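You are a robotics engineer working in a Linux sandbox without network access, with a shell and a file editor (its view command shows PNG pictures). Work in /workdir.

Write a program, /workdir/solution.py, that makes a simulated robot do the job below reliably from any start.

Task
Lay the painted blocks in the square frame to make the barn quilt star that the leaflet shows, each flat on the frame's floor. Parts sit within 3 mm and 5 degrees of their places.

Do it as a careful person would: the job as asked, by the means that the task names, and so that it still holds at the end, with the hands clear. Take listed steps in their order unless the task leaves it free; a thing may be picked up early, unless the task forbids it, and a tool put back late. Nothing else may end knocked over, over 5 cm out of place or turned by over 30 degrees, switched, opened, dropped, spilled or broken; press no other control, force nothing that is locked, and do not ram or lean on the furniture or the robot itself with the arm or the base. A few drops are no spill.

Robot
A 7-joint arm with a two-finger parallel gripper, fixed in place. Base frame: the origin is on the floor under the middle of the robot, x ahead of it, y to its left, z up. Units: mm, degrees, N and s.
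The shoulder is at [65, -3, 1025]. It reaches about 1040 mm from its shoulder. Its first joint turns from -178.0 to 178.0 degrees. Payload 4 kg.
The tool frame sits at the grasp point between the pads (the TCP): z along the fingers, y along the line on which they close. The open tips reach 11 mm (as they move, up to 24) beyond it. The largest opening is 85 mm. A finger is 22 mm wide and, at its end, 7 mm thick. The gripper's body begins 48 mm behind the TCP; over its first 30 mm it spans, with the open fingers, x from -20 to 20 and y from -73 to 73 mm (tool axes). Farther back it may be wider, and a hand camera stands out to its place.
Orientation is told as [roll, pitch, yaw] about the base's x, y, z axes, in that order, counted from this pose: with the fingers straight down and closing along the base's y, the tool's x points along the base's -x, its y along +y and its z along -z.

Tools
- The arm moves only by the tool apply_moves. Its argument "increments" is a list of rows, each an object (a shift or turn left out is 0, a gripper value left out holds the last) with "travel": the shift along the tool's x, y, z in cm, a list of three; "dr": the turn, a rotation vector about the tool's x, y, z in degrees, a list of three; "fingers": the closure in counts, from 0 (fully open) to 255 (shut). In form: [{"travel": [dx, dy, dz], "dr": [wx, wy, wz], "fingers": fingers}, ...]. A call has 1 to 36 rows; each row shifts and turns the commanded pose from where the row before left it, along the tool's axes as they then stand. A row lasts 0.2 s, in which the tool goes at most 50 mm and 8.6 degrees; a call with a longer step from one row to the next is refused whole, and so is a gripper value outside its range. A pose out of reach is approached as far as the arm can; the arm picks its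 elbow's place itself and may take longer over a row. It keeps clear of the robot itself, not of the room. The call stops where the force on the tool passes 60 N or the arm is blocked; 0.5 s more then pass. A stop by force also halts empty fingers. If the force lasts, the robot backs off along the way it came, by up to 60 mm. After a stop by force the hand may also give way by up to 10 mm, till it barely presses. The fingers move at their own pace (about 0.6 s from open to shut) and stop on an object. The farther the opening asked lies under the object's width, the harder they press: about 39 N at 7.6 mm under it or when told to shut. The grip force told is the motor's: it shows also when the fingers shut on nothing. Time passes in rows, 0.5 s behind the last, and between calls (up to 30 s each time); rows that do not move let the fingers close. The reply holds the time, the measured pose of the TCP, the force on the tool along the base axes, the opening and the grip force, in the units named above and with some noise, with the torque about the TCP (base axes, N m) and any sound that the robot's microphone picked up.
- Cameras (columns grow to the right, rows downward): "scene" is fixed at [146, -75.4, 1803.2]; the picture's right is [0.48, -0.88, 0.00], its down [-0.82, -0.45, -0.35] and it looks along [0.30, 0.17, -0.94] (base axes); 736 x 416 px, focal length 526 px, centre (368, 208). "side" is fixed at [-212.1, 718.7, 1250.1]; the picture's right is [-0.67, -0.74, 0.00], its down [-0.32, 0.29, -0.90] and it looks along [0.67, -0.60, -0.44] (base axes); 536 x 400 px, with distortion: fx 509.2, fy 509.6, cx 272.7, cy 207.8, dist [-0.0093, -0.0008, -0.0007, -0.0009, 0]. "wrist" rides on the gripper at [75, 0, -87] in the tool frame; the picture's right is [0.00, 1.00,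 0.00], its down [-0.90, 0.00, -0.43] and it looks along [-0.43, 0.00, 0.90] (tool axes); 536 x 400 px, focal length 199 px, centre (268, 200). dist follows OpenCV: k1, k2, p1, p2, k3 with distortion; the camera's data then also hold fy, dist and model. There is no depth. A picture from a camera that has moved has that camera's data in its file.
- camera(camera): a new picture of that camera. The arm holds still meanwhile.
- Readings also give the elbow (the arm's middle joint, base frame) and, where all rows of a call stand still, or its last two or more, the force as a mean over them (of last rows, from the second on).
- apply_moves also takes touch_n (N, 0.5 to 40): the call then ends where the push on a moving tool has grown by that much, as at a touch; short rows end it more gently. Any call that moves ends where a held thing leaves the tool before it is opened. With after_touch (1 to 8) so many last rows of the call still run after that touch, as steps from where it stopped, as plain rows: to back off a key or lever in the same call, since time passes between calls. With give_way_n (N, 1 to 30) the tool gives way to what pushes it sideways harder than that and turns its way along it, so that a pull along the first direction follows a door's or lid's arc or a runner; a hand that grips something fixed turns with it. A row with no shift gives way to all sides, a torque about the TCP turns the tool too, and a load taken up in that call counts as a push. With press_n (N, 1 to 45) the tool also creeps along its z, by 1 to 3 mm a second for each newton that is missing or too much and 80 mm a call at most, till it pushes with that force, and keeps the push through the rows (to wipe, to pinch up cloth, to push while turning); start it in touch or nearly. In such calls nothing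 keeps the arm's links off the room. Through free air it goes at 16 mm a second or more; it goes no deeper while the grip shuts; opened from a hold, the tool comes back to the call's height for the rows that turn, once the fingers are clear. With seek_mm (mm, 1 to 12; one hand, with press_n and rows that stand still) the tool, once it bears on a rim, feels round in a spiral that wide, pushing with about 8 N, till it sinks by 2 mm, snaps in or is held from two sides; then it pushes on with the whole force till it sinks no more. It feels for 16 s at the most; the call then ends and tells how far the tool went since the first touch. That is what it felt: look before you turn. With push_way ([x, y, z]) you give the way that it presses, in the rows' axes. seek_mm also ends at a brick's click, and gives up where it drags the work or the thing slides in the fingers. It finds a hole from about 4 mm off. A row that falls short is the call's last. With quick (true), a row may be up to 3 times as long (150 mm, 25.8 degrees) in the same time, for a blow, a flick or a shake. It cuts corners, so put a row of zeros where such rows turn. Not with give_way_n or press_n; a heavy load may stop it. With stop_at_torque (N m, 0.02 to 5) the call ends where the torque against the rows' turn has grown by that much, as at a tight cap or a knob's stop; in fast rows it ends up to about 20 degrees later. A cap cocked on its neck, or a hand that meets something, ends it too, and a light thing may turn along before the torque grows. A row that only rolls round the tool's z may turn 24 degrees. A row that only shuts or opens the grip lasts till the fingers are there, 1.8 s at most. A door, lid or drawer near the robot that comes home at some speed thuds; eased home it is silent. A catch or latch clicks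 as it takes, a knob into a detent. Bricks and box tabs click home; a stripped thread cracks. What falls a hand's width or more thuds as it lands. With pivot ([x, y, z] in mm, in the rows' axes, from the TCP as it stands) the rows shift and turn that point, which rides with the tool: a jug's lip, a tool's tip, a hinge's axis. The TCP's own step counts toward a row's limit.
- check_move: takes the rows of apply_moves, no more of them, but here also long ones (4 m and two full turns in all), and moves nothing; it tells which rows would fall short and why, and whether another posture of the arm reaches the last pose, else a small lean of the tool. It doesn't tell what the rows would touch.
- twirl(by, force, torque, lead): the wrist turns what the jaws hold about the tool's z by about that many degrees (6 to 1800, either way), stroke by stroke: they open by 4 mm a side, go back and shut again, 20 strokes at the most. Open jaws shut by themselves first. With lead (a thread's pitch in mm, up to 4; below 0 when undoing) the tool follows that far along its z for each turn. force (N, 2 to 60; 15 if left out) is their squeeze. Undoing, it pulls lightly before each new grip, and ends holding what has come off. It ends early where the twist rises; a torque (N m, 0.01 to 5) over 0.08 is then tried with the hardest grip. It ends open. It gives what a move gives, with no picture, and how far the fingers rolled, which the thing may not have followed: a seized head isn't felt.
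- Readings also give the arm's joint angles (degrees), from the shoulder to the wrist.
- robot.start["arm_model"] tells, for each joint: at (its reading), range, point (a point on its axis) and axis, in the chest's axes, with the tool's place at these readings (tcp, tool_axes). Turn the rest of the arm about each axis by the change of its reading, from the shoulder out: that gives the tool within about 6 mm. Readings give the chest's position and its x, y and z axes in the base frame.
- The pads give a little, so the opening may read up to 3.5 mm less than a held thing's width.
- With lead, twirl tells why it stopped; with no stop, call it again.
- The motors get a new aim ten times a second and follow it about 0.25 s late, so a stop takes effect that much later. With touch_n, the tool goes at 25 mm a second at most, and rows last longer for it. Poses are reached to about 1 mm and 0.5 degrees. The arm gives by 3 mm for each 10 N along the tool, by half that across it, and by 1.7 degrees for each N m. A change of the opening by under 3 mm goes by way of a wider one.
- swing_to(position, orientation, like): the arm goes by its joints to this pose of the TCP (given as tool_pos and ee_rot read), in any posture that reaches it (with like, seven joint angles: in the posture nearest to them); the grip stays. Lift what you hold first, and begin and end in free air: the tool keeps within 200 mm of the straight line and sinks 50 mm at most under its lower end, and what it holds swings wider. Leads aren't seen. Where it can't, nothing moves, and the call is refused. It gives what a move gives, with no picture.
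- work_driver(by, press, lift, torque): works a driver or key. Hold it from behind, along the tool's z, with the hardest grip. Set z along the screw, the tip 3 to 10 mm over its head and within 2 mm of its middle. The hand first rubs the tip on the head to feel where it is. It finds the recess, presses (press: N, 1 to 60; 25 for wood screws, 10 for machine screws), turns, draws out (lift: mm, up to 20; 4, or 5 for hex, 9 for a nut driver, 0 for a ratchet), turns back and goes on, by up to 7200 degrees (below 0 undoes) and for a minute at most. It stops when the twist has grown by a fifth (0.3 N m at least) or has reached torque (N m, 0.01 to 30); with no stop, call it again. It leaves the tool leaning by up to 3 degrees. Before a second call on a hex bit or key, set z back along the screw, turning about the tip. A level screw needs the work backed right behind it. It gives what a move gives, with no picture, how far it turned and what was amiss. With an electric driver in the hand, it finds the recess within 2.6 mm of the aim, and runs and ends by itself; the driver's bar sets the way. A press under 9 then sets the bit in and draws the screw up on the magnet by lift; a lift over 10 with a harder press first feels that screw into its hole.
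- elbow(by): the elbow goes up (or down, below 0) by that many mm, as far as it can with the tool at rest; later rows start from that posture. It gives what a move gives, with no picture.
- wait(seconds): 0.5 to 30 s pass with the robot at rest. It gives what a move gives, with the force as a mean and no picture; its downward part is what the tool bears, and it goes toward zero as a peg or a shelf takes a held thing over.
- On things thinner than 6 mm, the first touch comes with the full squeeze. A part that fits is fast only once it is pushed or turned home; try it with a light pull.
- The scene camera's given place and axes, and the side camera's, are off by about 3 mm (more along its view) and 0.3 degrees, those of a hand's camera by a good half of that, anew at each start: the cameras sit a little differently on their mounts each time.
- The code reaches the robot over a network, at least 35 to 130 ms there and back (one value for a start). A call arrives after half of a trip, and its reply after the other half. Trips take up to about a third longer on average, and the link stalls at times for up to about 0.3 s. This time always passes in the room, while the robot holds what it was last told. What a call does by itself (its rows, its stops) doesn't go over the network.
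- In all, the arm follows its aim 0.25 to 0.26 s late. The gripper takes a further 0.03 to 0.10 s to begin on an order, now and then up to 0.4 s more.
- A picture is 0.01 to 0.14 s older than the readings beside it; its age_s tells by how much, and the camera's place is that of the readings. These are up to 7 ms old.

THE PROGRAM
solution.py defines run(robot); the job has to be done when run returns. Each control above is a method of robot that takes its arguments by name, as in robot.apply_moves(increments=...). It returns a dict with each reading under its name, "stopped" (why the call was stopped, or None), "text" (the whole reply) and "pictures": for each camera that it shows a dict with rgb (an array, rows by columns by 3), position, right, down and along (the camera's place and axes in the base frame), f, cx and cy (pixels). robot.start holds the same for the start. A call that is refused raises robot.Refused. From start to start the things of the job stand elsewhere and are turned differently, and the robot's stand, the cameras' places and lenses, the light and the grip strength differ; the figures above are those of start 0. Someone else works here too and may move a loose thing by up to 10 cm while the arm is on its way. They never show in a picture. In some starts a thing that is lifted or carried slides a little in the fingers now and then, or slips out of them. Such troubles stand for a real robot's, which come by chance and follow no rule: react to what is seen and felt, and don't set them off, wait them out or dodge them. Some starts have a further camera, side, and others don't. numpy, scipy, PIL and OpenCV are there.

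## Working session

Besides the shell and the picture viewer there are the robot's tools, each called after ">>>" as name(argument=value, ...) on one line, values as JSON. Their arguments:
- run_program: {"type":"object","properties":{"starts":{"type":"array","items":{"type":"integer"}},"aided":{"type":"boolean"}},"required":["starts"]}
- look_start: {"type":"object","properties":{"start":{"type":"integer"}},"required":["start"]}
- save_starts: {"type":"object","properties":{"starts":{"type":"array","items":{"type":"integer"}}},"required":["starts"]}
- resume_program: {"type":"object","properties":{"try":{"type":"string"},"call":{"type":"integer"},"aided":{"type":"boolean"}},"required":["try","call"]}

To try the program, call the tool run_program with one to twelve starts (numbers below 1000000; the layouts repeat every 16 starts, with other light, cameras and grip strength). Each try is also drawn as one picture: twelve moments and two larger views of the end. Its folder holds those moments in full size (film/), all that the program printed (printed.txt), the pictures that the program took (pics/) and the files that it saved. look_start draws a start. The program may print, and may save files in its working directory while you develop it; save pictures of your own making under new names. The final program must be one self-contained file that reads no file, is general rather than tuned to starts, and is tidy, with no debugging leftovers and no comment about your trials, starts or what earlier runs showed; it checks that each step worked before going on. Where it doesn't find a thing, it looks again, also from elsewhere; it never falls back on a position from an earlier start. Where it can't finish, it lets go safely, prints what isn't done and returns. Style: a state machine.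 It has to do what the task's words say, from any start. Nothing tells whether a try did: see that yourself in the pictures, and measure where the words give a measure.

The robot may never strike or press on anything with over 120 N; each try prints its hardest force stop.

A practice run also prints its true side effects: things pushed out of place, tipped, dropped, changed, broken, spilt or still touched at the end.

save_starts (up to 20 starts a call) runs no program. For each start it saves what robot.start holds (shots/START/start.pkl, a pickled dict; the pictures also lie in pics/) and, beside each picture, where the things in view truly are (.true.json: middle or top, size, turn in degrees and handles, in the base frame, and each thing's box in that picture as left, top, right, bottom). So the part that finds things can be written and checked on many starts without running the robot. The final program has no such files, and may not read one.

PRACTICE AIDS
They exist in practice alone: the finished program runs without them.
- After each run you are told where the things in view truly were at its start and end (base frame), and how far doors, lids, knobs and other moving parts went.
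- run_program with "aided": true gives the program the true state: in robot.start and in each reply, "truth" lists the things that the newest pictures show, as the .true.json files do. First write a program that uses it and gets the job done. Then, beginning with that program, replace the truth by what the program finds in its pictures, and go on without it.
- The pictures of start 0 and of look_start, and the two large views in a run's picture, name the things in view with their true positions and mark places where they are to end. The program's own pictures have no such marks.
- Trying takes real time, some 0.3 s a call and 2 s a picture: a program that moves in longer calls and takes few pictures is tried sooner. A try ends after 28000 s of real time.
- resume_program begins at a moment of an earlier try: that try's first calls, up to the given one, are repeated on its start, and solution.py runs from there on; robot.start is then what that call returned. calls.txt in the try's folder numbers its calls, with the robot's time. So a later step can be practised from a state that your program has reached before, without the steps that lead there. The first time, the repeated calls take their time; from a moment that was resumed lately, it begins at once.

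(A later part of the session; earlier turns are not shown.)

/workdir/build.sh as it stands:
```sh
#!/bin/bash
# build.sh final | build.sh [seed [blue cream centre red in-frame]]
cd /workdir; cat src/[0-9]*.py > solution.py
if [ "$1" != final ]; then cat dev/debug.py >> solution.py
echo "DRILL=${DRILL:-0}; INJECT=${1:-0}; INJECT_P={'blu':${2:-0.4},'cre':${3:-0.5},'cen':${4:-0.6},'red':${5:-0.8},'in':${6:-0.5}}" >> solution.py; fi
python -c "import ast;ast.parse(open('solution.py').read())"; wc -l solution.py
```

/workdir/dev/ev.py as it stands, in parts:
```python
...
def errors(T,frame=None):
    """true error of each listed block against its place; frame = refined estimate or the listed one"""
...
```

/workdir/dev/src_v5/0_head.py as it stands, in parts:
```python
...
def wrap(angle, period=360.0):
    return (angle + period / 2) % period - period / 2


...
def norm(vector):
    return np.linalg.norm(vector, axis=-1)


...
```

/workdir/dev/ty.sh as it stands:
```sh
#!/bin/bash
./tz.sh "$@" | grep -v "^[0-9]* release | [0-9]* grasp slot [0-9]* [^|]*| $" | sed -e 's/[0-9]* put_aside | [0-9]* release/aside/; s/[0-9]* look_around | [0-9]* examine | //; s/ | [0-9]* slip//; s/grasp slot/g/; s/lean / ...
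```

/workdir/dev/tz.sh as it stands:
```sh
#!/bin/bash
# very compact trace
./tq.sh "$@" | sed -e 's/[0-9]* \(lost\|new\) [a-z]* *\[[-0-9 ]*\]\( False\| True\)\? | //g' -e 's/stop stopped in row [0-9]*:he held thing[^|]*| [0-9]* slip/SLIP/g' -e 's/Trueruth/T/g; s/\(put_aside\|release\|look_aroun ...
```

```bash
cd /workdir; awk '$1>=1205 && $1<=1260' runs/032_start231/trace.txt | cut -c1-190; echo; awk '$1>=1105 && $1<=1150' runs/032_start239/trace.txt | cut -c1-190; cd dev; ./ty.sh 032_start239 | tail -32 | cut -c1-260
```

```text
1207    PLACED 15 [-1.1 -0.7 -0.1] True True
1207 measure t2159
1215    measured 16 worst 14:[-1.3 1.1 0.9] 7:[-1.6 -0.5 -0.5] 8:[1.0 1.2 0.2]
1215 make_room t2176 red  [370.8 134.9 754.7 -172.5 89.8]
1215 slide t2176 red  [370.8 134.9 754.7 -172.5 89.8]
1219    stop stopped in row 7: the force on the tool changed by as much as was asked; the commanded pos [369.1, 149.1, 794.1] [-0.2, 0.1, 0.3]
1223 examine t2198 red  [370.8 178.9 754.7 -172.5 89.8]
1231    found [369.3 195.0 755.1 89.9] True truth ([369.0, 195.0, 755.0], 90)
1231 approach t2215 red  [367.4 209.9 755.1 6.7 89.9]
1233 grasp t2228 slot 16 ASIDE w30 lean 90 cost 47 open 42 [13.3 33.1 -25.4 119.1 24.2 33.3 -48.6]
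1242 put_aside t2237 red  [366.7 209.5 754.9 6.8 90.0]
1246    stop stopped in row 11: the force on the tool changed by as much as was asked; the commanded po [376.6, 230.2, 776.5] [0.3, -0.7, 0.4]
1246 release t2246 red  [379.3 220.2 821.9 30.7 40.0]
1251 examine t2253 red  [379.7 220.7 740.0 30.2 0.0]
1253    frame moved [-1.0 1.3 -0.0]
1253    lost red  [379.7 220.7 740.0]
1253    new red  [387.4 196.3 740.0] False
1255    new red  [403.5 204.7 740.0] False
1257    lost red  [387.4 196.3 740.0]
1257    lost red  [403.5 204.7 740.0]
1257    new red  [397.4 200.2 740.0] False
1259    found [393.8 198.8 754.9 89.9] True truth ([394.0, 199.0, 755.0], 90)
1259 approach t2272 red  [386.4 211.8 754.9 29.1 89.9]

1109    stop stopped in row 20: the force on the tool changed by as much as was asked; the commanded po [429.2, 389.7, 815.5] [0.7, 0.3, 0.3]
1109 release t1925 red  [428.9 388.7 789.2 12.0 0.2]
1113    PLACED 15 [-0.0 -0.9 -0.2] True True
1113 make_room t1929 red  [527.3 414.8 750.6 164.3 89.3]
1113 slide t1929 red  [527.3 414.8 750.6 164.3 89.3]
1117    stop stopped in row 9: the force on the tool changed by as much as was asked; the commanded pos [525.6, 396.2, 805.9] [0.6, 0.3, 0.6]
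1121    lost red  [565.6 392.5 750.1]
1121    new red  [550.4 401.4 740.3] False
1121 examine t1948 red  [565.6 392.5 750.1 163.2 89.3]
1129    lost red  [550.4 401.4 740.3]
1129    new red  [543.0 396.5 740.3] False
1129    found [546.6 400.2 750.9 89.9] True truth ([547.0, 400.0, 751.0], 90)
1129 approach t1965 red  [538.8 413.0 750.9 165.6 89.9]
1131 grasp t1977 slot 16 ASIDE w30 lean 90 cost 47 open 35 [32.7 55.5 -16.6 59.2 15.0 68.1 -16.9]
1140 put_aside t1986 red  [538.3 413.1 750.3 162.6 90.2]
1144    stop stopped in row 12: the force on the tool changed by as much as was asked; the commanded po [570.2, 302.3, 776.1] [0.4, -0.7, 1.0]
1144 release t1997 red  [580.0 319.5 819.1 -90.6 33.9]
1149 examine t2005 red  [579.3 320.0 740.3 -90.2 0.0]
438 INJECT slot 9 [318 503 859] in frame | 464 found [182 543 755 0] T | 466 g 9  | 
475 SLID [-0 1 0 0 -0 1] | 482 release | 488 g 10  | 
496 INJECT slot 10 [237 504 834]  | 522 found [195 525 755 89] T | 524 g 10  | 
540 release | 552 M11 8:[-1 0 -0] 0:[1 0 -0] 4:[0 -1 -0] | 554 g 11  | 
565 INJECT slot 11 [498 333 858]  | 591 found [501 338 756 51] T [501, 338, 757], 51) | 599 M11 8:[-1 0 -0] 4:[0 -1 -0] 0:[0 0 -0] | 601 g 11  | 
626 release | 638 M12 8:[-1 0 -0] 0:[0 1 0] 4:[0 -1 -0] | 640 g 12  | 
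649 INJECT slot 12 [416 336 859] in frame | 653 look_around | 657 straighten | 669 examine | 677 found [362 305 800 89] T [362, 306, 800], 90) | 679 g 12 ASIDE w58 L48 c30 | 
688 miss | 691 examine | 699 found [364 327 800 89] T [365, 328, 800], 90) | 701 g 12 ASIDE w58 L23 c18 | 
710 SLID [1 -1 2 -1 0 0] | aside | 727 M12 6:[4 4 6] 2:[0 4 2] 8:[2 2 -0] | 727 slide blue [379 301 767 59 0] | 
743 M12 6:[4 4 6] 8:[2 1 -0] 9:[2 -0 0] | 743 slide crea [325 340 767 -26 0] | 
759 M12 6:[2 2 3] 8:[2 2 -0] 9:[1 -0 0] | 759 slide cent [362 395 767 146 0] | 
775 M12 6:[2 2 3] 9:[1 -0 0] 11:[-0 1 -0] | 775 slide crea [325 338 767 -28 0] | 
791 M12 6:[1 2 3] 9:[2 -0 -0] 11:[-0 1 -0] | 791 slide crea [325 337 767 -29 0] | 
801 g 12 direct w58 L7 c7 | 
828 release | 840 M13 9:[2 -0 0] 11:[-0 1 -0] 2:[-0 1 0] | 840 slide crea [327 334 767 -31 0] | 
856 M13 9:[2 -0 0] 11:[-0 1 -0] 10:[0 1 -0] | 856 slide blue [382 299 767 57 0] | 
872 M13 9:[1 -0 0] 10:[1 1 -0] 11:[-0 1 -0] | 874 g 13  | 
887 release | 899 M14 9:[2 -0 0] 11:[-0 1 -0] 10:[0 1 -0] | 901 g 14 direct w30 L15 c8 | 
910 INJECT slot 14 [389 343 859] in frame | 936 found [402 330 798 89] T [403, 331, 799], 90) | 938 g 14 ASIDE w42 L23 c26 | 
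aside | 963 M14 7:[2 -0 0] 11:[-0 1 -0] 9:[1 -0 -0] | 963 slide crea [422 357 767 57 0] | 
979 M14 9:[2 -0 0] 11:[-0 1 -0] 6:[-1 -0 0] | 981 g 14  | 
995 release | 1007 M15 9:[2 -0 0] 11:[-0 1 -0] 10:[0 1 -0] | 1009 g 15 ASIDE w30 L23 c14 | 
aside | 1028 g 15  | 
1037 INJECT slot 15 [479 358 859]  | 1041 look_around | 1045 straighten | 1057 examine | 1065 found [534 402 750 89] T [535, 402, 751], 90) | 1067 g 15 ASIDE w30 L90 c47 | 
aside | 1084 examine | 1092 found [175 521 755 0] T | 1094 g 15  | 
1109 release | 1113 make_room red [527 414 750 164 89] | 1113 slide red [527 414 750 164 89] | 
1121 examine | 1129 found [546 400 750 89] T [547, 400, 751], 90) | 1131 g 16 ASIDE w30 L90 c47 | 
aside | 1149 examine | 1151 straighten | 1153 REFUSED swing_to it found no wayhere; nothing moved | 1160 found [575 318 755 0] T [575, 319, 755], 180) | 1162 g 16  | 
1173 INJECT slot 16 [464 393 861] in frame | 1199 found [519 348 755 0] T [519, 349, 755], 180) | 1201 g 16  | 
1215 release | 1227 M17 9:[2 -0 -0] 11:[-0 1 -0] 8:[-1 1 -0] | 1227 slide red [366 459 767 102 0] | 
1243 M17 11:[-0 1 -0] 8:[-1 1 -0] 16:[-1 -1 0] | 1243 slide red [295 394 767 -168 0] | 
1259 M17 8:[-0 1 -0] 16:[-1 -1 0] 10:[0 1 -0] | 1259 finish | 1260 end steps=295 reach a block=36 lay a block=19 blockshat sl=11 examinations o=15 blocks set asi=7 checks of the =19 slide a bl | 
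```

```bash
cd /workdir && cp -r src dev/src_v6 && ./build.sh final && awk 'length>120' solution.py | wc -l; grep -n -i "trial\|debug\|truth\|pickle\|open(\|todo\|inject" solution.py; grep -n "print(" solution.py; python -m pyflakes solution.py 2>&1 | head -5; md5sum solution.py
```

```text
1966 solution.py
0
1944:        print("The star is laid.")
1962:        print(f"Not finished ({reason}). Not in place: {listed or 'unconfirmed'}.")
python3.13: No module named pyflakes
01217d7d5e4b5aea5ed4f38091a7a0d9  solution.py
```

>>> run_program(starts=[300,301,302,303,304,305,306,307,308,309,310,311])

```text
start 300: the program ran to its end; ended at 601 s after 398 calls; force stops 0; side effects: none; picture: runs/033_start300/film.png
truly, at the start (base frame, mm): square quilt frame middle [504.0, 59.0, 757.0], turned -97.0 degrees; blue square block middle [313.0, -272.0, 749.0], turned 106.0 degrees; large cream triangle middle [548.0, -131.0, 749.0], turned 157.0 degrees; small red triangle middle [461.0, -396.0, 755.0], turned -165.0 degrees; small red triangle middle [500.0, -252.0, 755.0], turned 76.0 degrees; blue square block middle [388.0, 472.0, 749.0], turned -151.0 degrees; large cream triangle middle [418.0, -203.0, 749.0], turned -106.0 degrees; small red triangle middle [633.0, -136.0, 755.0], turned 89.0 degrees; small red triangle middle [580.0, -264.0, 755.0], turned -160.0 degrees; blue square block middle [317.0, -37.0, 749.0], turned 71.0 degrees; large cream triangle middle [531.0, 493.0, 749.0], turned -45.0 degrees; small red triangle middle [519.0, 361.0, 755.0], turned -75.0 degrees; small red triangle middle [445.0, 366.0, 755.0], turned 58.0 degrees; blue square block middle [309.0, 229.0, 749.0], turned -51.0 degrees; large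 cream triangle middle [423.0, 242.0, 749.0], turned -87.0 degrees; small red triangle middle [586.0, 266.0, 755.0], turned -41.0 degrees
truly, at the end (base frame, mm): square quilt frame middle [504.0, 59.0, 757.0], turned -97.0 degrees; blue square block middle [563.0, -17.0, 776.0], turned 173.0 degrees; large cream triangle middle [512.0, 127.0, 776.0], turned 173.0 degrees; small red triangle middle [544.0, 112.0, 782.0], turned -142.0 degrees; small red triangle middle [464.0, 6.0, 782.0], turned 39.0 degrees; blue square block middle [579.0, 118.0, 776.0], turned 173.0 degrees; large cream triangle middle [495.0, -9.0, 776.0], turned -7.0 degrees; small red triangle middle [443.0, 32.0, 782.0], turned -141.0 degrees; small red triangle middle [556.0, 18.0, 782.0], turned 128.0 degrees; blue square block middle [445.0, 134.0, 776.0], turned 83.0 degrees; large cream triangle middle [572.0, 51.0, 776.0], turned 83.0 degrees; small red triangle middle [450.0, 98.0, 782.0], turned -52.0 degrees; small red triangle middle [530.0, -2.0, 782.0], turned -53.0 degrees; blue square block middle [428.0, -1.0, 776.0], turned -97.0 degrees; large cream triangle middle [435.0, 66.0, 776.0], turned -97.0 degrees; small red triangle middle [477.0, 120.0, 782.0], turned 128.0 degrees
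The star is laid.

start 301: the program ran to its end; ended at 1024 s after 632 calls; force stops 0; side effects: none; picture: runs/033_start301/film.png
truly, at the start (base frame, mm): square quilt frame middle [371.0, 378.0, 757.0], turned -37.0 degrees; blue square block middle [527.0, 299.0, 749.0], turned -128.0 degrees; large cream triangle middle [693.0, -52.0, 749.0], turned -98.0 degrees; small red triangle middle [743.0, 229.0, 755.0], turned 49.0 degrees; small red triangle middle [773.0, 61.0, 755.0], turned -179.0 degrees; blue square block middle [423.0, 631.0, 749.0], turned -53.0 degrees; large cream triangle middle [667.0, 251.0, 749.0], turned -143.0 degrees; small red triangle middle [742.0, 381.0, 755.0], turned 137.0 degrees; small red triangle middle [562.0, 211.0, 755.0], turned 153.0 degrees; blue square block middle [36.0, 576.0, 749.0], turned 20.0 degrees; large cream triangle middle [158.0, 516.0, 749.0], turned 15.0 degrees; small red triangle middle [299.0, 749.0, 755.0], turned 94.0 degrees; small red triangle middle [536.0, 460.0, 755.0], turned 145.0 degrees; blue square block middle [107.0, 432.0, 749.0], turned -65.0 degrees; large cream triangle middle [95.0, 621.0, 749.0], turned -52.0 degrees; small red triangle middle [308.0, 628.0, 755.0], turned 57.0 degrees
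truly, at the end (base frame, mm): square quilt frame middle [371.0, 378.0, 757.0], turned -37.0 degrees; blue square block middle [276.0, 365.0, 776.0], turned -127.0 degrees; large cream triangle middle [425.0, 336.0, 776.0], turned 53.0 degrees; small red triangle middle [310.0, 353.0, 782.0], turned 8.0 degrees; small red triangle middle [438.0, 370.0, 782.0], turned -173.0 degrees; blue square block middle [358.0, 474.0, 776.0], turned -37.0 degrees; large cream triangle middle [316.0, 419.0, 776.0], turned -127.0 degrees; small red triangle middle [397.0, 318.0, 782.0], turned 98.0 degrees; small red triangle middle [305.0, 385.0, 782.0], turned -172.0 degrees; blue square block middle [467.0, 391.0, 776.0], turned -37.0 degrees; large cream triangle middle [413.0, 433.0, 776.0], turned 143.0 degrees; small red triangle middle [433.0, 404.0, 782.0], turned -173.0 degrees; small red triangle middle [379.0, 444.0, 782.0], turned 98.0 degrees; blue square block middle [385.0, 283.0, 776.0], turned -127.0 degrees; large cream triangle middle [330.0, 323.0, 776.0], turned -37.0 degrees; small red triangle middle [365.0, 313.0, 782.0], turned -82.0 degrees
The star is laid.

start 302: the program ran to its end; ended at 1031 s after 615 calls; force stops 0; side effects: none; picture: runs/033_start302/film.png
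truly, at the start (base frame, mm): square quilt frame middle [439.0, 53.0, 757.0], turned -178.0 degrees; blue square block middle [398.0, -383.0, 749.0], turned 22.0 degrees; large cream triangle middle [329.0, -153.0, 749.0], turned 46.0 degrees; small red triangle middle [574.0, -220.0, 755.0], turned 105.0 degrees; small red triangle middle [308.0, -289.0, 755.0], turned -3.0 degrees; blue square block middle [347.0, 418.0, 749.0], turned -141.0 degrees; large cream triangle middle [617.0, -90.0, 749.0], turned -63.0 degrees; small red triangle middle [553.0, -308.0, 755.0], turned 133.0 degrees; small red triangle middle [423.0, -295.0, 755.0], turned -37.0 degrees; blue square block middle [636.0, 478.0, 749.0], turned -37.0 degrees; large cream triangle middle [398.0, 579.0, 749.0], turned -15.0 degrees; small red triangle middle [546.0, 490.0, 755.0], turned -75.0 degrees; small red triangle middle [522.0, 371.0, 755.0], turned 6.0 degrees; blue square block middle [301.0, 263.0, 749.0], turned -79.0 degrees; large cream triangle middle [452.0, 330.0, 749.0], turned 92.0 degrees; small red triangle middle [466.0, 476.0, 755.0], turned -115.0 degrees
truly, at the end (base frame, mm): square quilt frame middle [439.0, 53.0, 757.0], turned -178.0 degrees; blue square block middle [374.0, -18.0, 776.0], turned 92.0 degrees; large cream triangle middle [436.0, 121.0, 776.0], turned -178.0 degrees; small red triangle middle [495.0, 88.0, 782.0], turned 47.0 degrees; small red triangle middle [383.0, 18.0, 782.0], turned -133.0 degrees; blue square block middle [369.0, 119.0, 776.0], turned -178.0 degrees; large cream triangle middle [507.0, 55.0, 776.0], turned 92.0 degrees; small red triangle middle [408.0, -5.0, 782.0], turned 47.0 degrees; small red triangle middle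 [470.0, 111.0, 782.0], turned -133.0 degrees; blue square block middle [510.0, -13.0, 776.0], turned -88.0 degrees; large cream triangle middle [441.0, -16.0, 776.0], turned 2.0 degrees; small red triangle middle [497.0, 20.0, 782.0], turned 138.0 degrees; small red triangle middle [404.0, 108.0, 782.0], turned 138.0 degrees; blue square block middle [504.0, 123.0, 776.0], turned -88.0 degrees; large cream triangle middle [371.0, 51.0, 776.0], turned -88.0 degrees; small red triangle middle [475.0, -3.0, 782.0], turned -42.0 degrees
The star is laid.

start 303: the program ran to its end; ended at 783 s after 513 calls; force stops 0; side effects: none; picture: runs/033_start303/film.png
truly, at the start (base frame, mm): square quilt frame middle [363.0, 392.0, 757.0], turned 57.0 degrees; blue square block middle [542.0, 44.0, 749.0], turned -49.0 degrees; large cream triangle middle [673.0, 127.0, 749.0], turned -21.0 degrees; small red triangle middle [780.0, 166.0, 755.0], turned -102.0 degrees; small red triangle middle [601.0, 301.0, 755.0], turned -121.0 degrees; blue square block middle [-10.0, 507.0, 749.0], turned 153.0 degrees; large cream triangle middle [472.0, 204.0, 749.0], turned -34.0 degrees; small red triangle middle [681.0, 340.0, 755.0], turned -16.0 degrees; small red triangle middle [552.0, 225.0, 755.0], turned -19.0 degrees; blue square block middle [103.0, 482.0, 749.0], turned 6.0 degrees; large cream triangle middle [87.0, 614.0, 749.0], turned -52.0 degrees; small red triangle middle [191.0, 753.0, 755.0], turned -112.0 degrees; small red triangle middle [330.0, 607.0, 755.0], turned -167.0 degrees; blue square block middle [211.0, 485.0, 749.0], turned -56.0 degrees; large cream triangle middle [209.0, 288.0, 749.0], turned -28.0 degrees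; small red triangle middle [199.0, 648.0, 755.0], turned -41.0 degrees
truly, at the end (base frame, mm): square quilt frame middle [363.0, 392.0, 757.0], turned 57.0 degrees; blue square block middle [457.0, 412.0, 776.0], turned -33.0 degrees; large cream triangle middle [421.0, 355.0, 776.0], turned 58.0 degrees; small red triangle middle [423.0, 422.0, 782.0], turned -167.0 degrees; small red triangle middle [296.0, 394.0, 782.0], turned -167.0 degrees; blue square block middle [384.0, 297.0, 776.0], turned 147.0 degrees; large cream triangle middle [306.0, 429.0, 776.0], turned -123.0 degrees; small red triangle middle [392.0, 333.0, 782.0], turned 102.0 degrees; small red triangle middle [304.0, 361.0, 782.0], turned 12.0 degrees; blue square block middle [269.0, 371.0, 776.0], turned -33.0 degrees; large cream triangle middle [327.0, 333.0, 776.0], turned -33.0 degrees; small red triangle middle [428.0, 390.0, 782.0], turned 13.0 degrees; small red triangle middle [333.0, 452.0, 782.0], turned -78.0 degrees; blue square block middle [343.0, 486.0, 776.0], turned -33.0 degrees; large cream triangle middle [400.0, 450.0, 776.0], turned 147.0 degrees; small red triangle middle [361.0, 325.0, 782.0], turned -78.0 degrees
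The star is laid.

start 304: the program ran to its end; ended at 680 s after 432 calls; force stops 0; side effects: none; picture: runs/033_start304/film.png
truly, at the start (base frame, mm): square quilt frame middle [528.0, 100.0, 757.0], turned -90.0 degrees; blue square block middle [360.0, -274.0, 749.0], turned 125.0 degrees; large cream triangle middle [524.0, -271.0, 749.0], turned 81.0 degrees; small red triangle middle [661.0, -210.0, 755.0], turned -26.0 degrees; small red triangle middle [597.0, -111.0, 755.0], turned -40.0 degrees; blue square block middle [372.0, 150.0, 749.0], turned 142.0 degrees; large cream triangle middle [485.0, -72.0, 749.0], turned -57.0 degrees; small red triangle middle [675.0, -102.0, 755.0], turned -79.0 degrees; small red triangle middle [330.0, 68.0, 755.0], turned 137.0 degrees; blue square block middle [337.0, 488.0, 749.0], turned 54.0 degrees; large cream triangle middle [593.0, 275.0, 749.0], turned 116.0 degrees; small red triangle middle [616.0, 372.0, 755.0], turned 136.0 degrees; small red triangle middle [527.0, 438.0, 755.0], turned -58.0 degrees; blue square block middle [387.0, 316.0, 749.0], turned -71.0 degrees; large cream triangle middle [473.0, 314.0, 749.0], turned 62.0 degrees; small red triangle middle [697.0, 402.0, 755.0], turned -171.0 degrees
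truly, at the end (base frame, mm): square quilt frame middle [528.0, 100.0, 757.0], turned -90.0 degrees; blue square block middle [460.0, 32.0, 776.0], turned 180.0 degrees; large cream triangle middle [528.0, 31.0, 776.0], turned 0.0 degrees; small red triangle middle [471.0, 66.0, 782.0], turned -135.0 degrees; small red triangle middle [561.0, 158.0, 782.0], turned -135.0 degrees; blue square block middle [596.0, 168.0, 776.0], turned 90.0 degrees; large cream triangle middle [597.0, 99.0, 776.0], turned 90.0 degrees; small red triangle middle [494.0, 156.0, 782.0], turned 136.0 degrees; small red triangle middle [585.0, 133.0, 782.0], turned 44.0 degrees; blue square block middle [596.0, 32.0, 776.0], turned 0.0 degrees; large cream triangle middle [528.0, 168.0, 776.0], turned 180.0 degrees; small red triangle middle [470.0, 133.0, 782.0], turned -45.0 degrees; small red triangle middle [495.0, 43.0, 782.0], turned 45.0 degrees; blue square block middle [460.0, 167.0, 776.0], turned -90.0 degrees; large cream triangle middle [459.0, 99.0, 776.0], turned -90.0 degrees; small red triangle middle [561.0, 43.0, 782.0], turned -45.0 degrees
The star is laid.

start 305: the program ran to its end; ended at 687 s after 463 calls; force stops 0; side effects: none; picture: runs/033_start305/film.png
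truly, at the start (base frame, mm): square quilt frame middle [524.0, 13.0, 757.0], turned -99.0 degrees; blue square block middle [314.0, -315.0, 749.0], turned -5.0 degrees; large cream triangle middle [405.0, -496.0, 749.0], turned 131.0 degrees; small red triangle middle [567.0, -278.0, 755.0], turned 109.0 degrees; small red triangle middle [620.0, -385.0, 755.0], turned 110.0 degrees; blue square block middle [334.0, 173.0, 749.0], turned -5.0 degrees; large cream triangle middle [481.0, -189.0, 749.0], turned -107.0 degrees; small red triangle middle [601.0, -160.0, 755.0], turned -9.0 degrees; small red triangle middle [445.0, -362.0, 755.0], turned 109.0 degrees; blue square block middle [427.0, 271.0, 749.0], turned -84.0 degrees; large cream triangle middle [322.0, 322.0, 749.0], turned 134.0 degrees; small red triangle middle [780.0, 330.0, 755.0], turned 86.0 degrees; small red triangle middle [536.0, 199.0, 755.0], turned -47.0 degrees; blue square block middle [420.0, 379.0, 749.0], turned 177.0 degrees; large cream triangle middle [319.0, -89.0, 749.0], turned -37.0 degrees; small red triangle middle [328.0, 446.0, 755.0], turned -57.0 degrees
truly, at the end (base frame, mm): square quilt frame middle [524.0, 13.0, 757.0], turned -99.0 degrees; blue square block middle [602.0, 69.0, 776.0], turned -9.0 degrees; large cream triangle middle [592.0, 2.0, 776.0], turned 81.0 degrees; small red triangle middle [463.0, -12.0, 782.0], turned -143.0 degrees; small red triangle middle [575.0, -29.0, 782.0], turned 126.0 degrees; blue square block middle [468.0, 90.0, 776.0], turned -9.0 degrees; large cream triangle middle [534.0, 80.0, 776.0], turned 171.0 degrees; small red triangle middle [474.0, 54.0, 782.0], turned -54.0 degrees; small red triangle middle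 [482.0, -40.0, 782.0], turned 36.0 degrees; blue square block middle [447.0, -44.0, 776.0], turned -99.0 degrees; large cream triangle middle [514.0, -55.0, 776.0], turned -9.0 degrees; small red triangle middle [566.0, 65.0, 782.0], turned -144.0 degrees; small red triangle middle [500.0, 75.0, 782.0], turned 126.0 degrees; blue square block middle [581.0, -65.0, 776.0], turned 171.0 degrees; large cream triangle middle [457.0, 24.0, 776.0], turned -99.0 degrees; small red triangle middle [586.0, 36.0, 782.0], turned 36.0 degrees
The star is laid.

start 306: the program ran to its end; ended at 633 s after 411 calls; force stops 0; side effects: none; picture: runs/033_start306/film.png
truly, at the start (base frame, mm): square quilt frame middle [478.0, 50.0, 757.0], turned -90.0 degrees; blue square block middle [582.0, -178.0, 749.0], turned 155.0 degrees; large cream triangle middle [412.0, -291.0, 749.0], turned -21.0 degrees; small red triangle middle [669.0, -296.0, 755.0], turned -47.0 degrees; small red triangle middle [306.0, -59.0, 755.0], turned -2.0 degrees; blue square block middle [507.0, 344.0, 749.0], turned -70.0 degrees; large cream triangle middle [486.0, -157.0, 749.0], turned -79.0 degrees; small red triangle middle [573.0, -361.0, 755.0], turned 115.0 degrees; small red triangle middle [304.0, 80.0, 755.0], turned 85.0 degrees; blue square block middle [593.0, 300.0, 749.0], turned 175.0 degrees; large cream triangle middle [387.0, 445.0, 749.0], turned 34.0 degrees; small red triangle middle [631.0, 173.0, 755.0], turned 71.0 degrees; small red triangle middle [674.0, 325.0, 755.0], turned 18.0 degrees; blue square block middle [307.0, 315.0, 749.0], turned 85.0 degrees; large cream triangle middle [416.0, 266.0, 749.0], turned -65.0 degrees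; small red triangle middle [289.0, 218.0, 755.0], turned -56.0 degrees
truly, at the end (base frame, mm): square quilt frame middle [526.0, 0.0, 757.0], turned -90.0 degrees; blue square block middle [594.0, 68.0, 776.0], turned -180.0 degrees; large cream triangle middle [458.0, 1.0, 776.0], turned -90.0 degrees; small red triangle middle [493.0, -56.0, 782.0], turned 45.0 degrees; small red triangle middle [559.0, 57.0, 782.0], turned -135.0 degrees; blue square block middle [458.0, -68.0, 776.0], turned -90.0 degrees; large cream triangle middle [595.0, -1.0, 776.0], turned 90.0 degrees; small red triangle middle [584.0, -35.0, 782.0], turned 135.0 degrees; small red triangle middle [492.0, 58.0, 782.0], turned 136.0 degrees; blue square block middle [458.0, 68.0, 776.0], turned 180.0 degrees; large cream triangle middle [526.0, -69.0, 776.0], turned 0.0 degrees; small red triangle middle [583.0, 32.0, 782.0], turned 45.0 degrees; small red triangle middle [560.0, -57.0, 782.0], turned -46.0 degrees; blue square block middle [594.0, -68.0, 776.0], turned 90.0 degrees; large cream triangle middle [526.0, 68.0, 776.0], turned 180.0 degrees; small red triangle middle [470.0, -33.0, 782.0], turned -134.0 degrees
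The star is laid.

start 307: the program ran to its end; ended at 893 s after 602 calls; force stops 0; side effects: none; picture: runs/033_start307/film.png
truly, at the start (base frame, mm): square quilt frame middle [441.0, 443.0, 757.0], turned 134.0 degrees; blue square block middle [527.0, 37.0, 749.0], turned -59.0 degrees; large cream triangle middle [720.0, 146.0, 749.0], turned 177.0 degrees; small red triangle middle [723.0, 280.0, 755.0], turned 67.0 degrees; small red triangle middle [651.0, 332.0, 755.0], turned -86.0 degrees; blue square block middle [72.0, 564.0, 749.0], turned 80.0 degrees; large cream triangle middle [622.0, 85.0, 749.0], turned 42.0 degrees; small red triangle middle [866.0, 336.0, 755.0], turned -67.0 degrees; small red triangle middle [552.0, 302.0, 755.0], turned 98.0 degrees; blue square block middle [122.0, 480.0, 749.0], turned -60.0 degrees; large cream triangle middle [347.0, 724.0, 749.0], turned -54.0 degrees; small red triangle middle [171.0, 402.0, 755.0], turned 168.0 degrees; small red triangle middle [202.0, 699.0, 755.0], turned -6.0 degrees; blue square block middle [238.0, 336.0, 749.0], turned -89.0 degrees; large cream triangle middle [216.0, 506.0, 749.0], turned 167.0 degrees; small red triangle middle [122.0, 626.0, 755.0], turned 170.0 degrees
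truly, at the end (base frame, mm): square quilt frame middle [441.0, 443.0, 757.0], turned 134.0 degrees; blue square block middle [537.0, 441.0, 776.0], turned -46.0 degrees; large cream triangle middle [392.0, 395.0, 776.0], turned -46.0 degrees; small red triangle middle [455.0, 378.0, 782.0], turned 89.0 degrees; small red triangle middle [377.0, 460.0, 782.0], turned 179.0 degrees; blue square block middle [438.0, 347.0, 776.0], turned 44.0 degrees; large cream triangle middle [392.0, 492.0, 776.0], turned -136.0 degrees; small red triangle middle [506.0, 460.0, 782.0], turned 178.0 degrees; small red triangle middle [425.0, 508.0, 782.0], turned -91.0 degrees; blue square block middle [345.0, 445.0, 776.0], turned -46.0 degrees; large cream triangle middle [487.0, 393.0, 776.0], turned 43.0 degrees; small red triangle middle [377.0, 427.0, 782.0], turned -1.0 degrees; small red triangle middle [423.0, 381.0, 782.0], turned -91.0 degrees; blue square block middle [442.0, 539.0, 776.0], turned -136.0 degrees; large cream triangle middle [489.0, 492.0, 776.0], turned 134.0 degrees; small red triangle middle [505.0, 425.0, 782.0], turned -2.0 degrees
The star is laid.

start 308: the program ran to its end; ended at 619 s after 411 calls; force stops 0; side effects: none; picture: runs/033_start308/film.png
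truly, at the start (base frame, mm): square quilt frame middle [446.0, 64.0, 757.0], turned -86.0 degrees; blue square block middle [324.0, -376.0, 749.0], turned 68.0 degrees; large cream triangle middle [684.0, -248.0, 749.0], turned 80.0 degrees; small red triangle middle [451.0, -177.0, 755.0], turned 175.0 degrees; small red triangle middle [628.0, 110.0, 755.0], turned -107.0 degrees; blue square block middle [323.0, 585.0, 749.0], turned -164.0 degrees; large cream triangle middle [373.0, -276.0, 749.0], turned 95.0 degrees; small red triangle middle [516.0, -290.0, 755.0], turned 178.0 degrees; small red triangle middle [574.0, -126.0, 755.0], turned 129.0 degrees; blue square block middle [298.0, 283.0, 749.0], turned 116.0 degrees; large cream triangle middle [667.0, 457.0, 749.0], turned -155.0 degrees; small red triangle middle [665.0, 347.0, 755.0], turned -52.0 degrees; small red triangle middle [397.0, 440.0, 755.0], turned -116.0 degrees; blue square block middle [280.0, 106.0, 749.0], turned 98.0 degrees; large cream triangle middle [478.0, 261.0, 749.0], turned -112.0 degrees; small red triangle middle [388.0, 291.0, 755.0], turned -81.0 degrees
truly, at the end (base frame, mm): square quilt frame middle [469.0, 44.0, 757.0], turned -86.0 degrees; blue square block middle [407.0, -29.0, 776.0], turned 94.0 degrees; large cream triangle middle [400.0, 38.0, 776.0], turned -86.0 degrees; small red triangle middle [431.0, 99.0, 782.0], turned 140.0 degrees; small red triangle middle [522.0, 81.0, 782.0], turned 48.0 degrees; blue square block middle [541.0, -19.0, 776.0], turned -176.0 degrees; large cream triangle middle [464.0, 112.0, 776.0], turned -176.0 degrees; small red triangle middle [413.0, 5.0, 782.0], turned -130.0 degrees; small red triangle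 middle [498.0, 102.0, 782.0], turned -131.0 degrees; blue square block middle [396.0, 107.0, 776.0], turned 94.0 degrees; large cream triangle middle [474.0, -25.0, 776.0], turned 4.0 degrees; small red triangle middle [440.0, -15.0, 782.0], turned 49.0 degrees; small red triangle middle [506.0, -11.0, 782.0], turned -40.0 degrees; blue square block middle [532.0, 116.0, 776.0], turned 94.0 degrees; large cream triangle middle [537.0, 49.0, 776.0], turned 94.0 degrees; small red triangle middle [408.0, 73.0, 782.0], turned -41.0 degrees
The star is laid.

start 309: the program ran to its end; ended at 712 s after 464 calls; force stops 0; side effects: none; picture: runs/033_start309/film.png
truly, at the start (base frame, mm): square quilt frame middle [546.0, 90.0, 757.0], turned -88.0 degrees; blue square block middle [558.0, -191.0, 749.0], turned 165.0 degrees; large cream triangle middle [415.0, -272.0, 749.0], turned -118.0 degrees; small red triangle middle [660.0, -85.0, 755.0], turned 139.0 degrees; small red triangle middle [379.0, 56.0, 755.0], turned -122.0 degrees; blue square block middle [366.0, 536.0, 749.0], turned 63.0 degrees; large cream triangle middle [533.0, -101.0, 749.0], turned -90.0 degrees; small red triangle middle [618.0, -270.0, 755.0], turned -105.0 degrees; small red triangle middle [762.0, -206.0, 755.0], turned 150.0 degrees; blue square block middle [380.0, 377.0, 749.0], turned -138.0 degrees; large cream triangle middle [568.0, 388.0, 749.0], turned 2.0 degrees; small red triangle middle [527.0, 268.0, 755.0], turned 105.0 degrees; small red triangle middle [770.0, 487.0, 755.0], turned -138.0 degrees; blue square block middle [383.0, 275.0, 749.0], turned -94.0 degrees; large cream triangle middle [368.0, 144.0, 749.0], turned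 -176.0 degrees; small red triangle middle [662.0, 352.0, 755.0], turned 151.0 degrees
truly, at the end (base frame, mm): square quilt frame middle [546.0, 90.0, 757.0], turned -88.0 degrees; blue square block middle [476.0, 156.0, 776.0], turned -178.0 degrees; large cream triangle middle [548.0, 21.0, 776.0], turned 2.0 degrees; small red triangle middle [511.0, 145.0, 782.0], turned 137.0 degrees; small red triangle middle [601.0, 126.0, 782.0], turned 47.0 degrees; blue square block middle [481.0, 19.0, 776.0], turned 2.0 degrees; large cream triangle middle [543.0, 159.0, 776.0], turned -178.0 degrees; small red triangle middle [515.0, 31.0, 782.0], turned 47.0 degrees; small red triangle middle [582.0, 35.0, 782.0], turned -42.0 degrees; blue square block middle [617.0, 25.0, 776.0], turned -178.0 degrees; large cream triangle middle [478.0, 87.0, 776.0], turned -88.0 degrees; small red triangle middle [577.0, 149.0, 782.0], turned -133.0 degrees; small red triangle middle [605.0, 58.0, 782.0], turned 139.0 degrees; blue square block middle [611.0, 161.0, 776.0], turned -88.0 degrees; large cream triangle middle [615.0, 93.0, 776.0], turned 92.0 degrees; small red triangle middle [489.0, 54.0, 782.0], turned -132.0 degrees
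The star is laid.

start 310: the program ran to its end; ended at 831 s after 548 calls; force stops 0; side effects: none; picture: runs/033_start310/film.png
truly, at the start (base frame, mm): square quilt frame middle [402.0, 57.0, 757.0], turned -88.0 degrees; blue square block middle [328.0, -276.0, 749.0], turned -99.0 degrees; large cream triangle middle [551.0, -349.0, 749.0], turned -128.0 degrees; small red triangle middle [567.0, -185.0, 755.0], turned 95.0 degrees; small red triangle middle [592.0, 102.0, 755.0], turned -62.0 degrees; blue square block middle [661.0, 323.0, 749.0], turned -158.0 degrees; large cream triangle middle [455.0, -107.0, 749.0], turned 0.0 degrees; small red triangle middle [662.0, 28.0, 755.0], turned 107.0 degrees; small red triangle middle [352.0, -383.0, 755.0], turned -123.0 degrees; blue square block middle [374.0, 248.0, 749.0], turned 28.0 degrees; large cream triangle middle [527.0, 246.0, 749.0], turned -164.0 degrees; small red triangle middle [468.0, 563.0, 755.0], turned -29.0 degrees; small red triangle middle [627.0, 416.0, 755.0], turned -43.0 degrees; blue square block middle [362.0, 493.0, 749.0], turned 112.0 degrees; large cream triangle middle [395.0, 404.0, 749.0], turned -45.0 degrees; small red triangle middle [533.0, 431.0, 755.0], turned -119.0 degrees
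truly, at the end (base frame, mm): square quilt frame middle [402.0, 57.0, 757.0], turned -88.0 degrees; blue square block middle [332.0, 123.0, 776.0], turned -88.0 degrees; large cream triangle middle [404.0, -12.0, 776.0], turned 2.0 degrees; small red triangle middle [435.0, 114.0, 782.0], turned -133.0 degrees; small red triangle middle [457.0, 91.0, 782.0], turned 47.0 degrees; blue square block middle [337.0, -14.0, 776.0], turned 92.0 degrees; large cream triangle middle [471.0, 59.0, 776.0], turned 92.0 degrees; small red triangle middle [366.0, 113.0, 782.0], turned 137.0 degrees; small red triangle middle [438.0, 0.0, 782.0], turned -44.0 degrees; blue square block middle [468.0, 127.0, 776.0], turned 2.0 degrees; large cream triangle middle [402.0, 125.0, 776.0], turned -178.0 degrees; small red triangle middle [461.0, 24.0, 782.0], turned 137.0 degrees; small red triangle middle [371.0, -2.0, 782.0], turned 47.0 degrees; blue square block middle [472.0, -9.0, 776.0], turned 92.0 degrees; large cream triangle middle [334.0, 53.0, 776.0], turned -88.0 degrees; small red triangle middle [346.0, 20.0, 782.0], turned -133.0 degrees
The star is laid.

start 311: the program ran to its end; ended at 724 s after 488 calls; force stops 0; side effects: none; picture: runs/033_start311/film.png
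truly, at the start (base frame, mm): square quilt frame middle [445.0, 16.0, 757.0], turned -178.0 degrees; blue square block middle [718.0, -338.0, 749.0], turned 61.0 degrees; large cream triangle middle [297.0, -405.0, 749.0], turned 77.0 degrees; small red triangle middle [402.0, -345.0, 755.0], turned -124.0 degrees; small red triangle middle [309.0, -295.0, 755.0], turned -136.0 degrees; blue square block middle [526.0, 406.0, 749.0], turned -33.0 degrees; large cream triangle middle [425.0, -457.0, 749.0], turned 29.0 degrees; small red triangle middle [361.0, -178.0, 755.0], turned 48.0 degrees; small red triangle middle [275.0, -89.0, 755.0], turned 48.0 degrees; blue square block middle [388.0, 266.0, 749.0], turned 21.0 degrees; large cream triangle middle [289.0, 151.0, 749.0], turned -95.0 degrees; small red triangle middle [480.0, 270.0, 755.0], turned -96.0 degrees; small red triangle middle [480.0, 189.0, 755.0], turned -120.0 degrees; blue square block middle [333.0, 375.0, 749.0], turned -30.0 degrees; large cream triangle middle [576.0, 183.0, 749.0], turned 166.0 degrees; small red triangle middle [673.0, 335.0, 755.0], turned 40.0 degrees
truly, at the end (base frame, mm): square quilt frame middle [445.0, 16.0, 757.0], turned -178.0 degrees; blue square block middle [515.0, -49.0, 776.0], turned 92.0 degrees; large cream triangle middle [376.0, 13.0, 776.0], turned -88.0 degrees; small red triangle middle [414.0, -42.0, 782.0], turned 47.0 degrees; small red triangle middle [389.0, -20.0, 782.0], turned -132.0 degrees; blue square block middle [380.0, -54.0, 776.0], turned -87.0 degrees; large cream triangle middle [447.0, -52.0, 776.0], turned 2.0 degrees; small red triangle middle [410.0, 71.0, 782.0], turned 137.0 degrees; small red triangle middle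 [476.0, 75.0, 782.0], turned -132.0 degrees; blue square block middle [511.0, 87.0, 776.0], turned -88.0 degrees; large cream triangle middle [514.0, 19.0, 776.0], turned 92.0 degrees; small red triangle middle [386.0, 47.0, 782.0], turned -42.0 degrees; small red triangle middle [502.0, 53.0, 782.0], turned 47.0 degrees; blue square block middle [374.0, 82.0, 776.0], turned -88.0 degrees; large cream triangle middle [442.0, 85.0, 776.0], turned -178.0 degrees; small red triangle middle [479.0, -38.0, 782.0], turned -43.0 degrees
The star is laid.
```

```bash
cd /workdir && md5sum solution.py && cat dev/ev.py | head -50; ls runs/033_start300 runs/033_start300/film; head -5 runs/033_start300/calls.txt; cat runs/033_start300/printed.txt
```

```text
01217d7d5e4b5aea5ed4f38091a7a0d9  solution.py
from core import *
SL=star()
def errors(T,frame=None):
    """true error of each listed block against its place; frame = refined estimate or the listed one"""
    f=[t for t in T if 'frame' in t['name']]
    if frame is None: frame=Thing(FRAME,pose_of(np.array(f[0]['centre'])-[0,0,17],f[0]['yaw']))
    out=[]
    for t in T:
        k=KIND.get(t['name'])
        if k in (None,FRAME): continue
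        b=Thing(k,pose_of(np.array(t['centre'])-[0,0,k.height/2],t['yaw']))
        e,i=min(((difference(b.pose,sl.nearest(frame,b,sl.place)),i) for i,sl in enumerate(SL) if sl.kind is k),key=lambda x:norm(x[0][:2]))
        out.append((i,np.r_[frame.pose[:3,:3].T@e[:3],e[5]]))
    return out
if __name__=='__main__':
  for run in sys.argv[1:]:
    R=Run(run); fr=R.scene(R.ns[-1]).frame; E=errors(R.looks[-1]['truth'],fr)
    E.sort(key=lambda x:-norm(x[1][:2])); print(run,len(E),'max %.1f mm %.1f deg z %.1f'%(norm(E[0][1][:2]),max(abs(e[3]) for _,e in E),max(abs(e[2]) for _,e in E)),' '.join('%d:%.1f'%(i,norm(e[:2])) for i,e in E[:5]))
runs/033_start300:
calls.txt
film
film.png
pics
printed.txt
solution.py

runs/033_start300/film:
00_0s.png
01_32s.png
02_64s.png
03_89s.png
04_114s.png
05_146s.png
06_197s.png
07_247s.png
08_311s.png
09_385s.png
10_506s.png
11_601s.png
1 1.6 s apply_moves
2 9.7 s swing_to
3 11.2 s apply_moves
4 11.2 s camera
5 13.1 s apply_moves
The star is laid.
```

View /workdir/runs/033_start301/film.png

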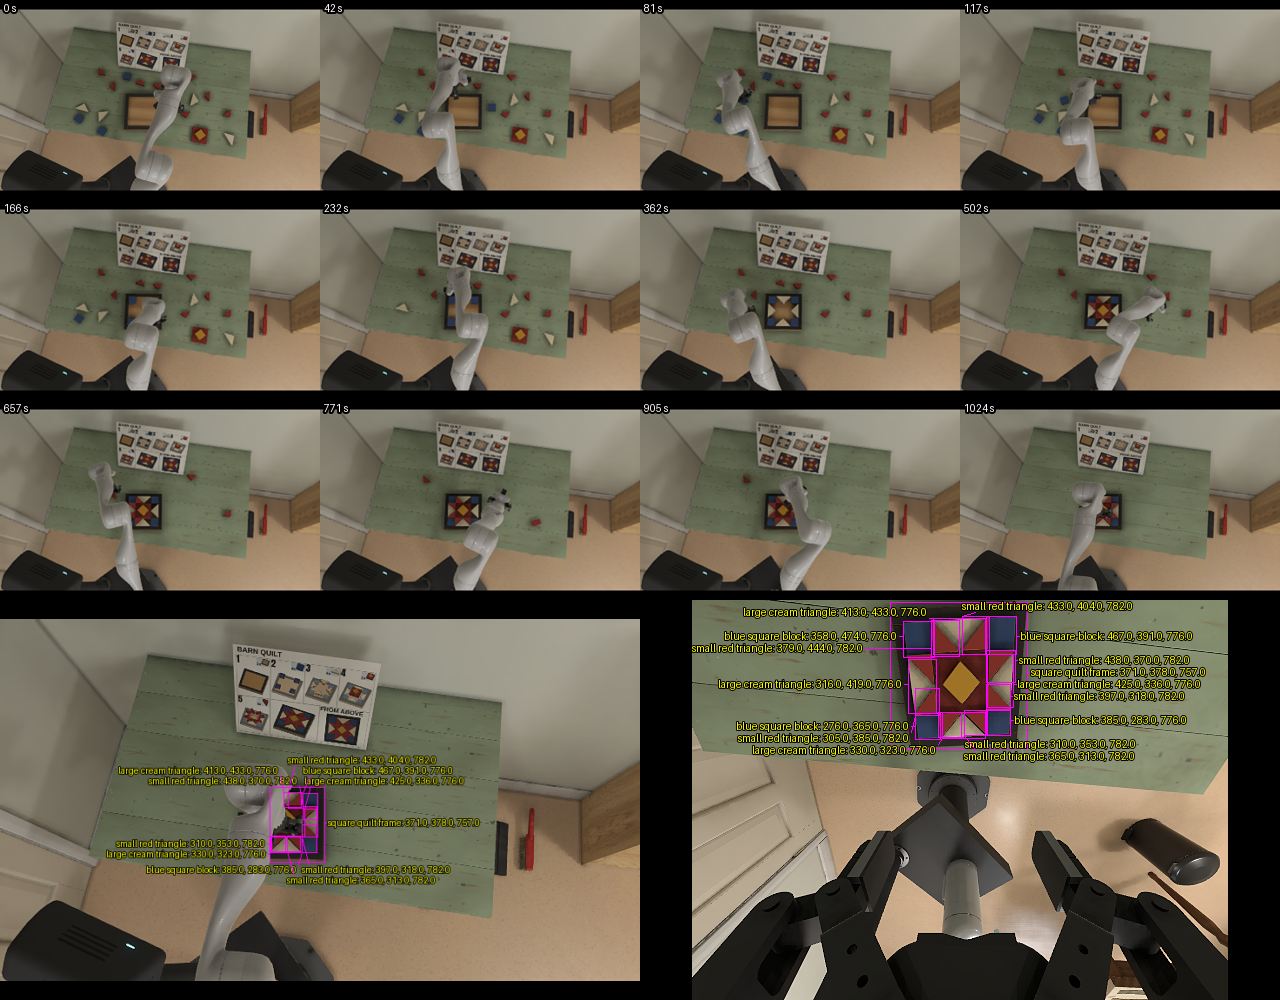

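```bash
cd /workdir/dev && cat > m033.py <<'E'
from ev import *
# frame; then B C R R B C R R B C R R B C R  (x y yaw), as reported; all z were 776 (B, C) and 782 (R)
D={
300:"504 59 -97;563 -17 173;512 127 173;544 112 -142;464 6 39;579 118 173;495 -9 -7;443 32 -141;556 18 128;445 134 83;572 51 83;450 98 -52;530 -2 -53;428 -1 -97;435 66 -97;477 120 128",
301:"371 378 -37;276 365 -127;425 336 53;310 353 8;438 370 -173;358 474 -37;316 419 -127;397 318 98;305 385 -172;467 391 -37;413 433 143;433 404 -173;379 444 98;385 283 -127;330 323 -37;365 313 -82",
302:"439 53 -178;374 -18 92;436 121 -178;495 88 47;383 18 -133;369 119 -178;507 55 92;408 -5 47;470 111 -133;510 -13 -88;441 -16 2;497 20 138;404 108 138;504 123 -88;371 51 -88;475 -3 -42",
303:"363 392 57;457 412 -33;421 355 58;423 422 -167;296 394 -167;384 297 147;306 429 -123;392 333 102;304 361 12;269 371 -33;327 333 -33;428 390 13;333 452 -78;343 486 -33;400 450 147;361 325 -78",
304:"528 100 -90;460 32 180;528 31 0;471 66 -135;561 158 -135;596 168 90;597 99 90;494 156 136;585 133 44;596 32 0;528 168 180;470 133 -45;495 43 45;460 167 -90;459 99 -90;561 43 -45",
305:"524 13 -99;602 69 -9;592 2 81;463 -12 -143;575 -29 126;468 90 -9;534 80 171;474 54 -54;482 -40 36;447 -44 -99;514 -55 -9;566 65 -144;500 75 126;581 -65 171;457 24 -99;586 36 36",
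306:"526 0 -90;594 68 -180;458 1 -90;493 -56 45;559 57 -135;458 -68 -90;595 -1 90;584 -35 135;492 58 136;458 68 180;526 -69 0;583 32 45;560 -57 -46;594 -68 90;526 68 180;470 -33 -134",
307:"441 443 134;537 441 -46;392 395 -46;455 378 89;377 460 179;438 347 44;392 492 -136;506 460 178;425 508 -91;345 445 -46;487 393 43;377 427 -1;423 381 -91;442 539 -136;489 492 134;505 425 -2",
308:"469 44 -86;407 -29 94;400 38 -86;431 99 140;522 81 48;541 -19 -176;464 112 -176;413 5 -130;498 102 -131;396 107 94;474 -25 4;440 -15 49;506 -11 -40;532 116 94;537 49 94;408 73 -41",
309:"546 90 -88;476 156 -178;548 21 2;511 145 137;601 126 47;481 19 2;543 159 -178;515 31 47;582 35 -42;617 25 -178;478 87 -88;577 149 -133;605 58 139;611 161 -88;615 93 92;489 54 -132",
310:"402 57 -88;332 123 -88;404 -12 2;435 114 -133;457 91 47;337 -14 92;471 59 92;366 113 137;438 0 -44;468 127 2;402 125 -178;461 24 137;371 -2 47;472 -9 92;334 53 -88;346 20 -133",
311:"445 16 -178;515 -49 92;376 13 -88;414 -42 47;389 -20 -132;380 -54 -87;447 -52 2;410 71 137;476 75 -132;511 87 -88;514 19 92;386 47 -42;502 53 47;374 82 -88;442 85 -178;479 -38 -43"}
N=['square quilt frame']+(['blue square block','large cream triangle','small red triangle','small red triangle']*4)[:15]
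Z={'sq':757,'bl':776,'la':776,'sm':782}
def things(s): return [dict(name=n,centre=[x,y,Z[n[:2]]],yaw=a) for n,(x,y,a) in zip(N,[map(float,p.split()) for p in s.split(';')])]
if __name__=='__main__':
  for k,s in D.items():
    E=errors(things(s)); flips=sum(abs(e[3])>170 for _,e in E)
    print(k,'slots',len({i for i,_ in E}),'max %.1f mm, %.1f deg'%(max(norm(e[:2]) for _,e in E),max(abs(wrap(e[3],180)) for _,e in E)),'yaw off by 180:',flips)
E
python m033.py
```

```text
300 slots 15 max 2.4 mm, 1.0 deg yaw off by 180: 0
301 slots 15 max 1.9 mm, 1.0 deg yaw off by 180: 1
302 slots 15 max 1.5 mm, 1.0 deg yaw off by 180: 0
303 slots 15 max 2.4 mm, 1.0 deg yaw off by 180: 0
304 slots 15 max 1.7 mm, 1.0 deg yaw off by 180: 0
305 slots 15 max 2.5 mm, 1.0 deg yaw off by 180: 0
306 slots 15 max 2.1 mm, 1.0 deg yaw off by 180: 0
307 slots 15 max 2.2 mm, 1.0 deg yaw off by 180: 0
308 slots 15 max 2.6 mm, 1.0 deg yaw off by 180: 0
309 slots 15 max 1.8 mm, 2.0 deg yaw off by 180: 0
310 slots 15 max 2.4 mm, 1.0 deg yaw off by 180: 0
311 slots 15 max 2.3 mm, 1.0 deg yaw off by 180: 0
```

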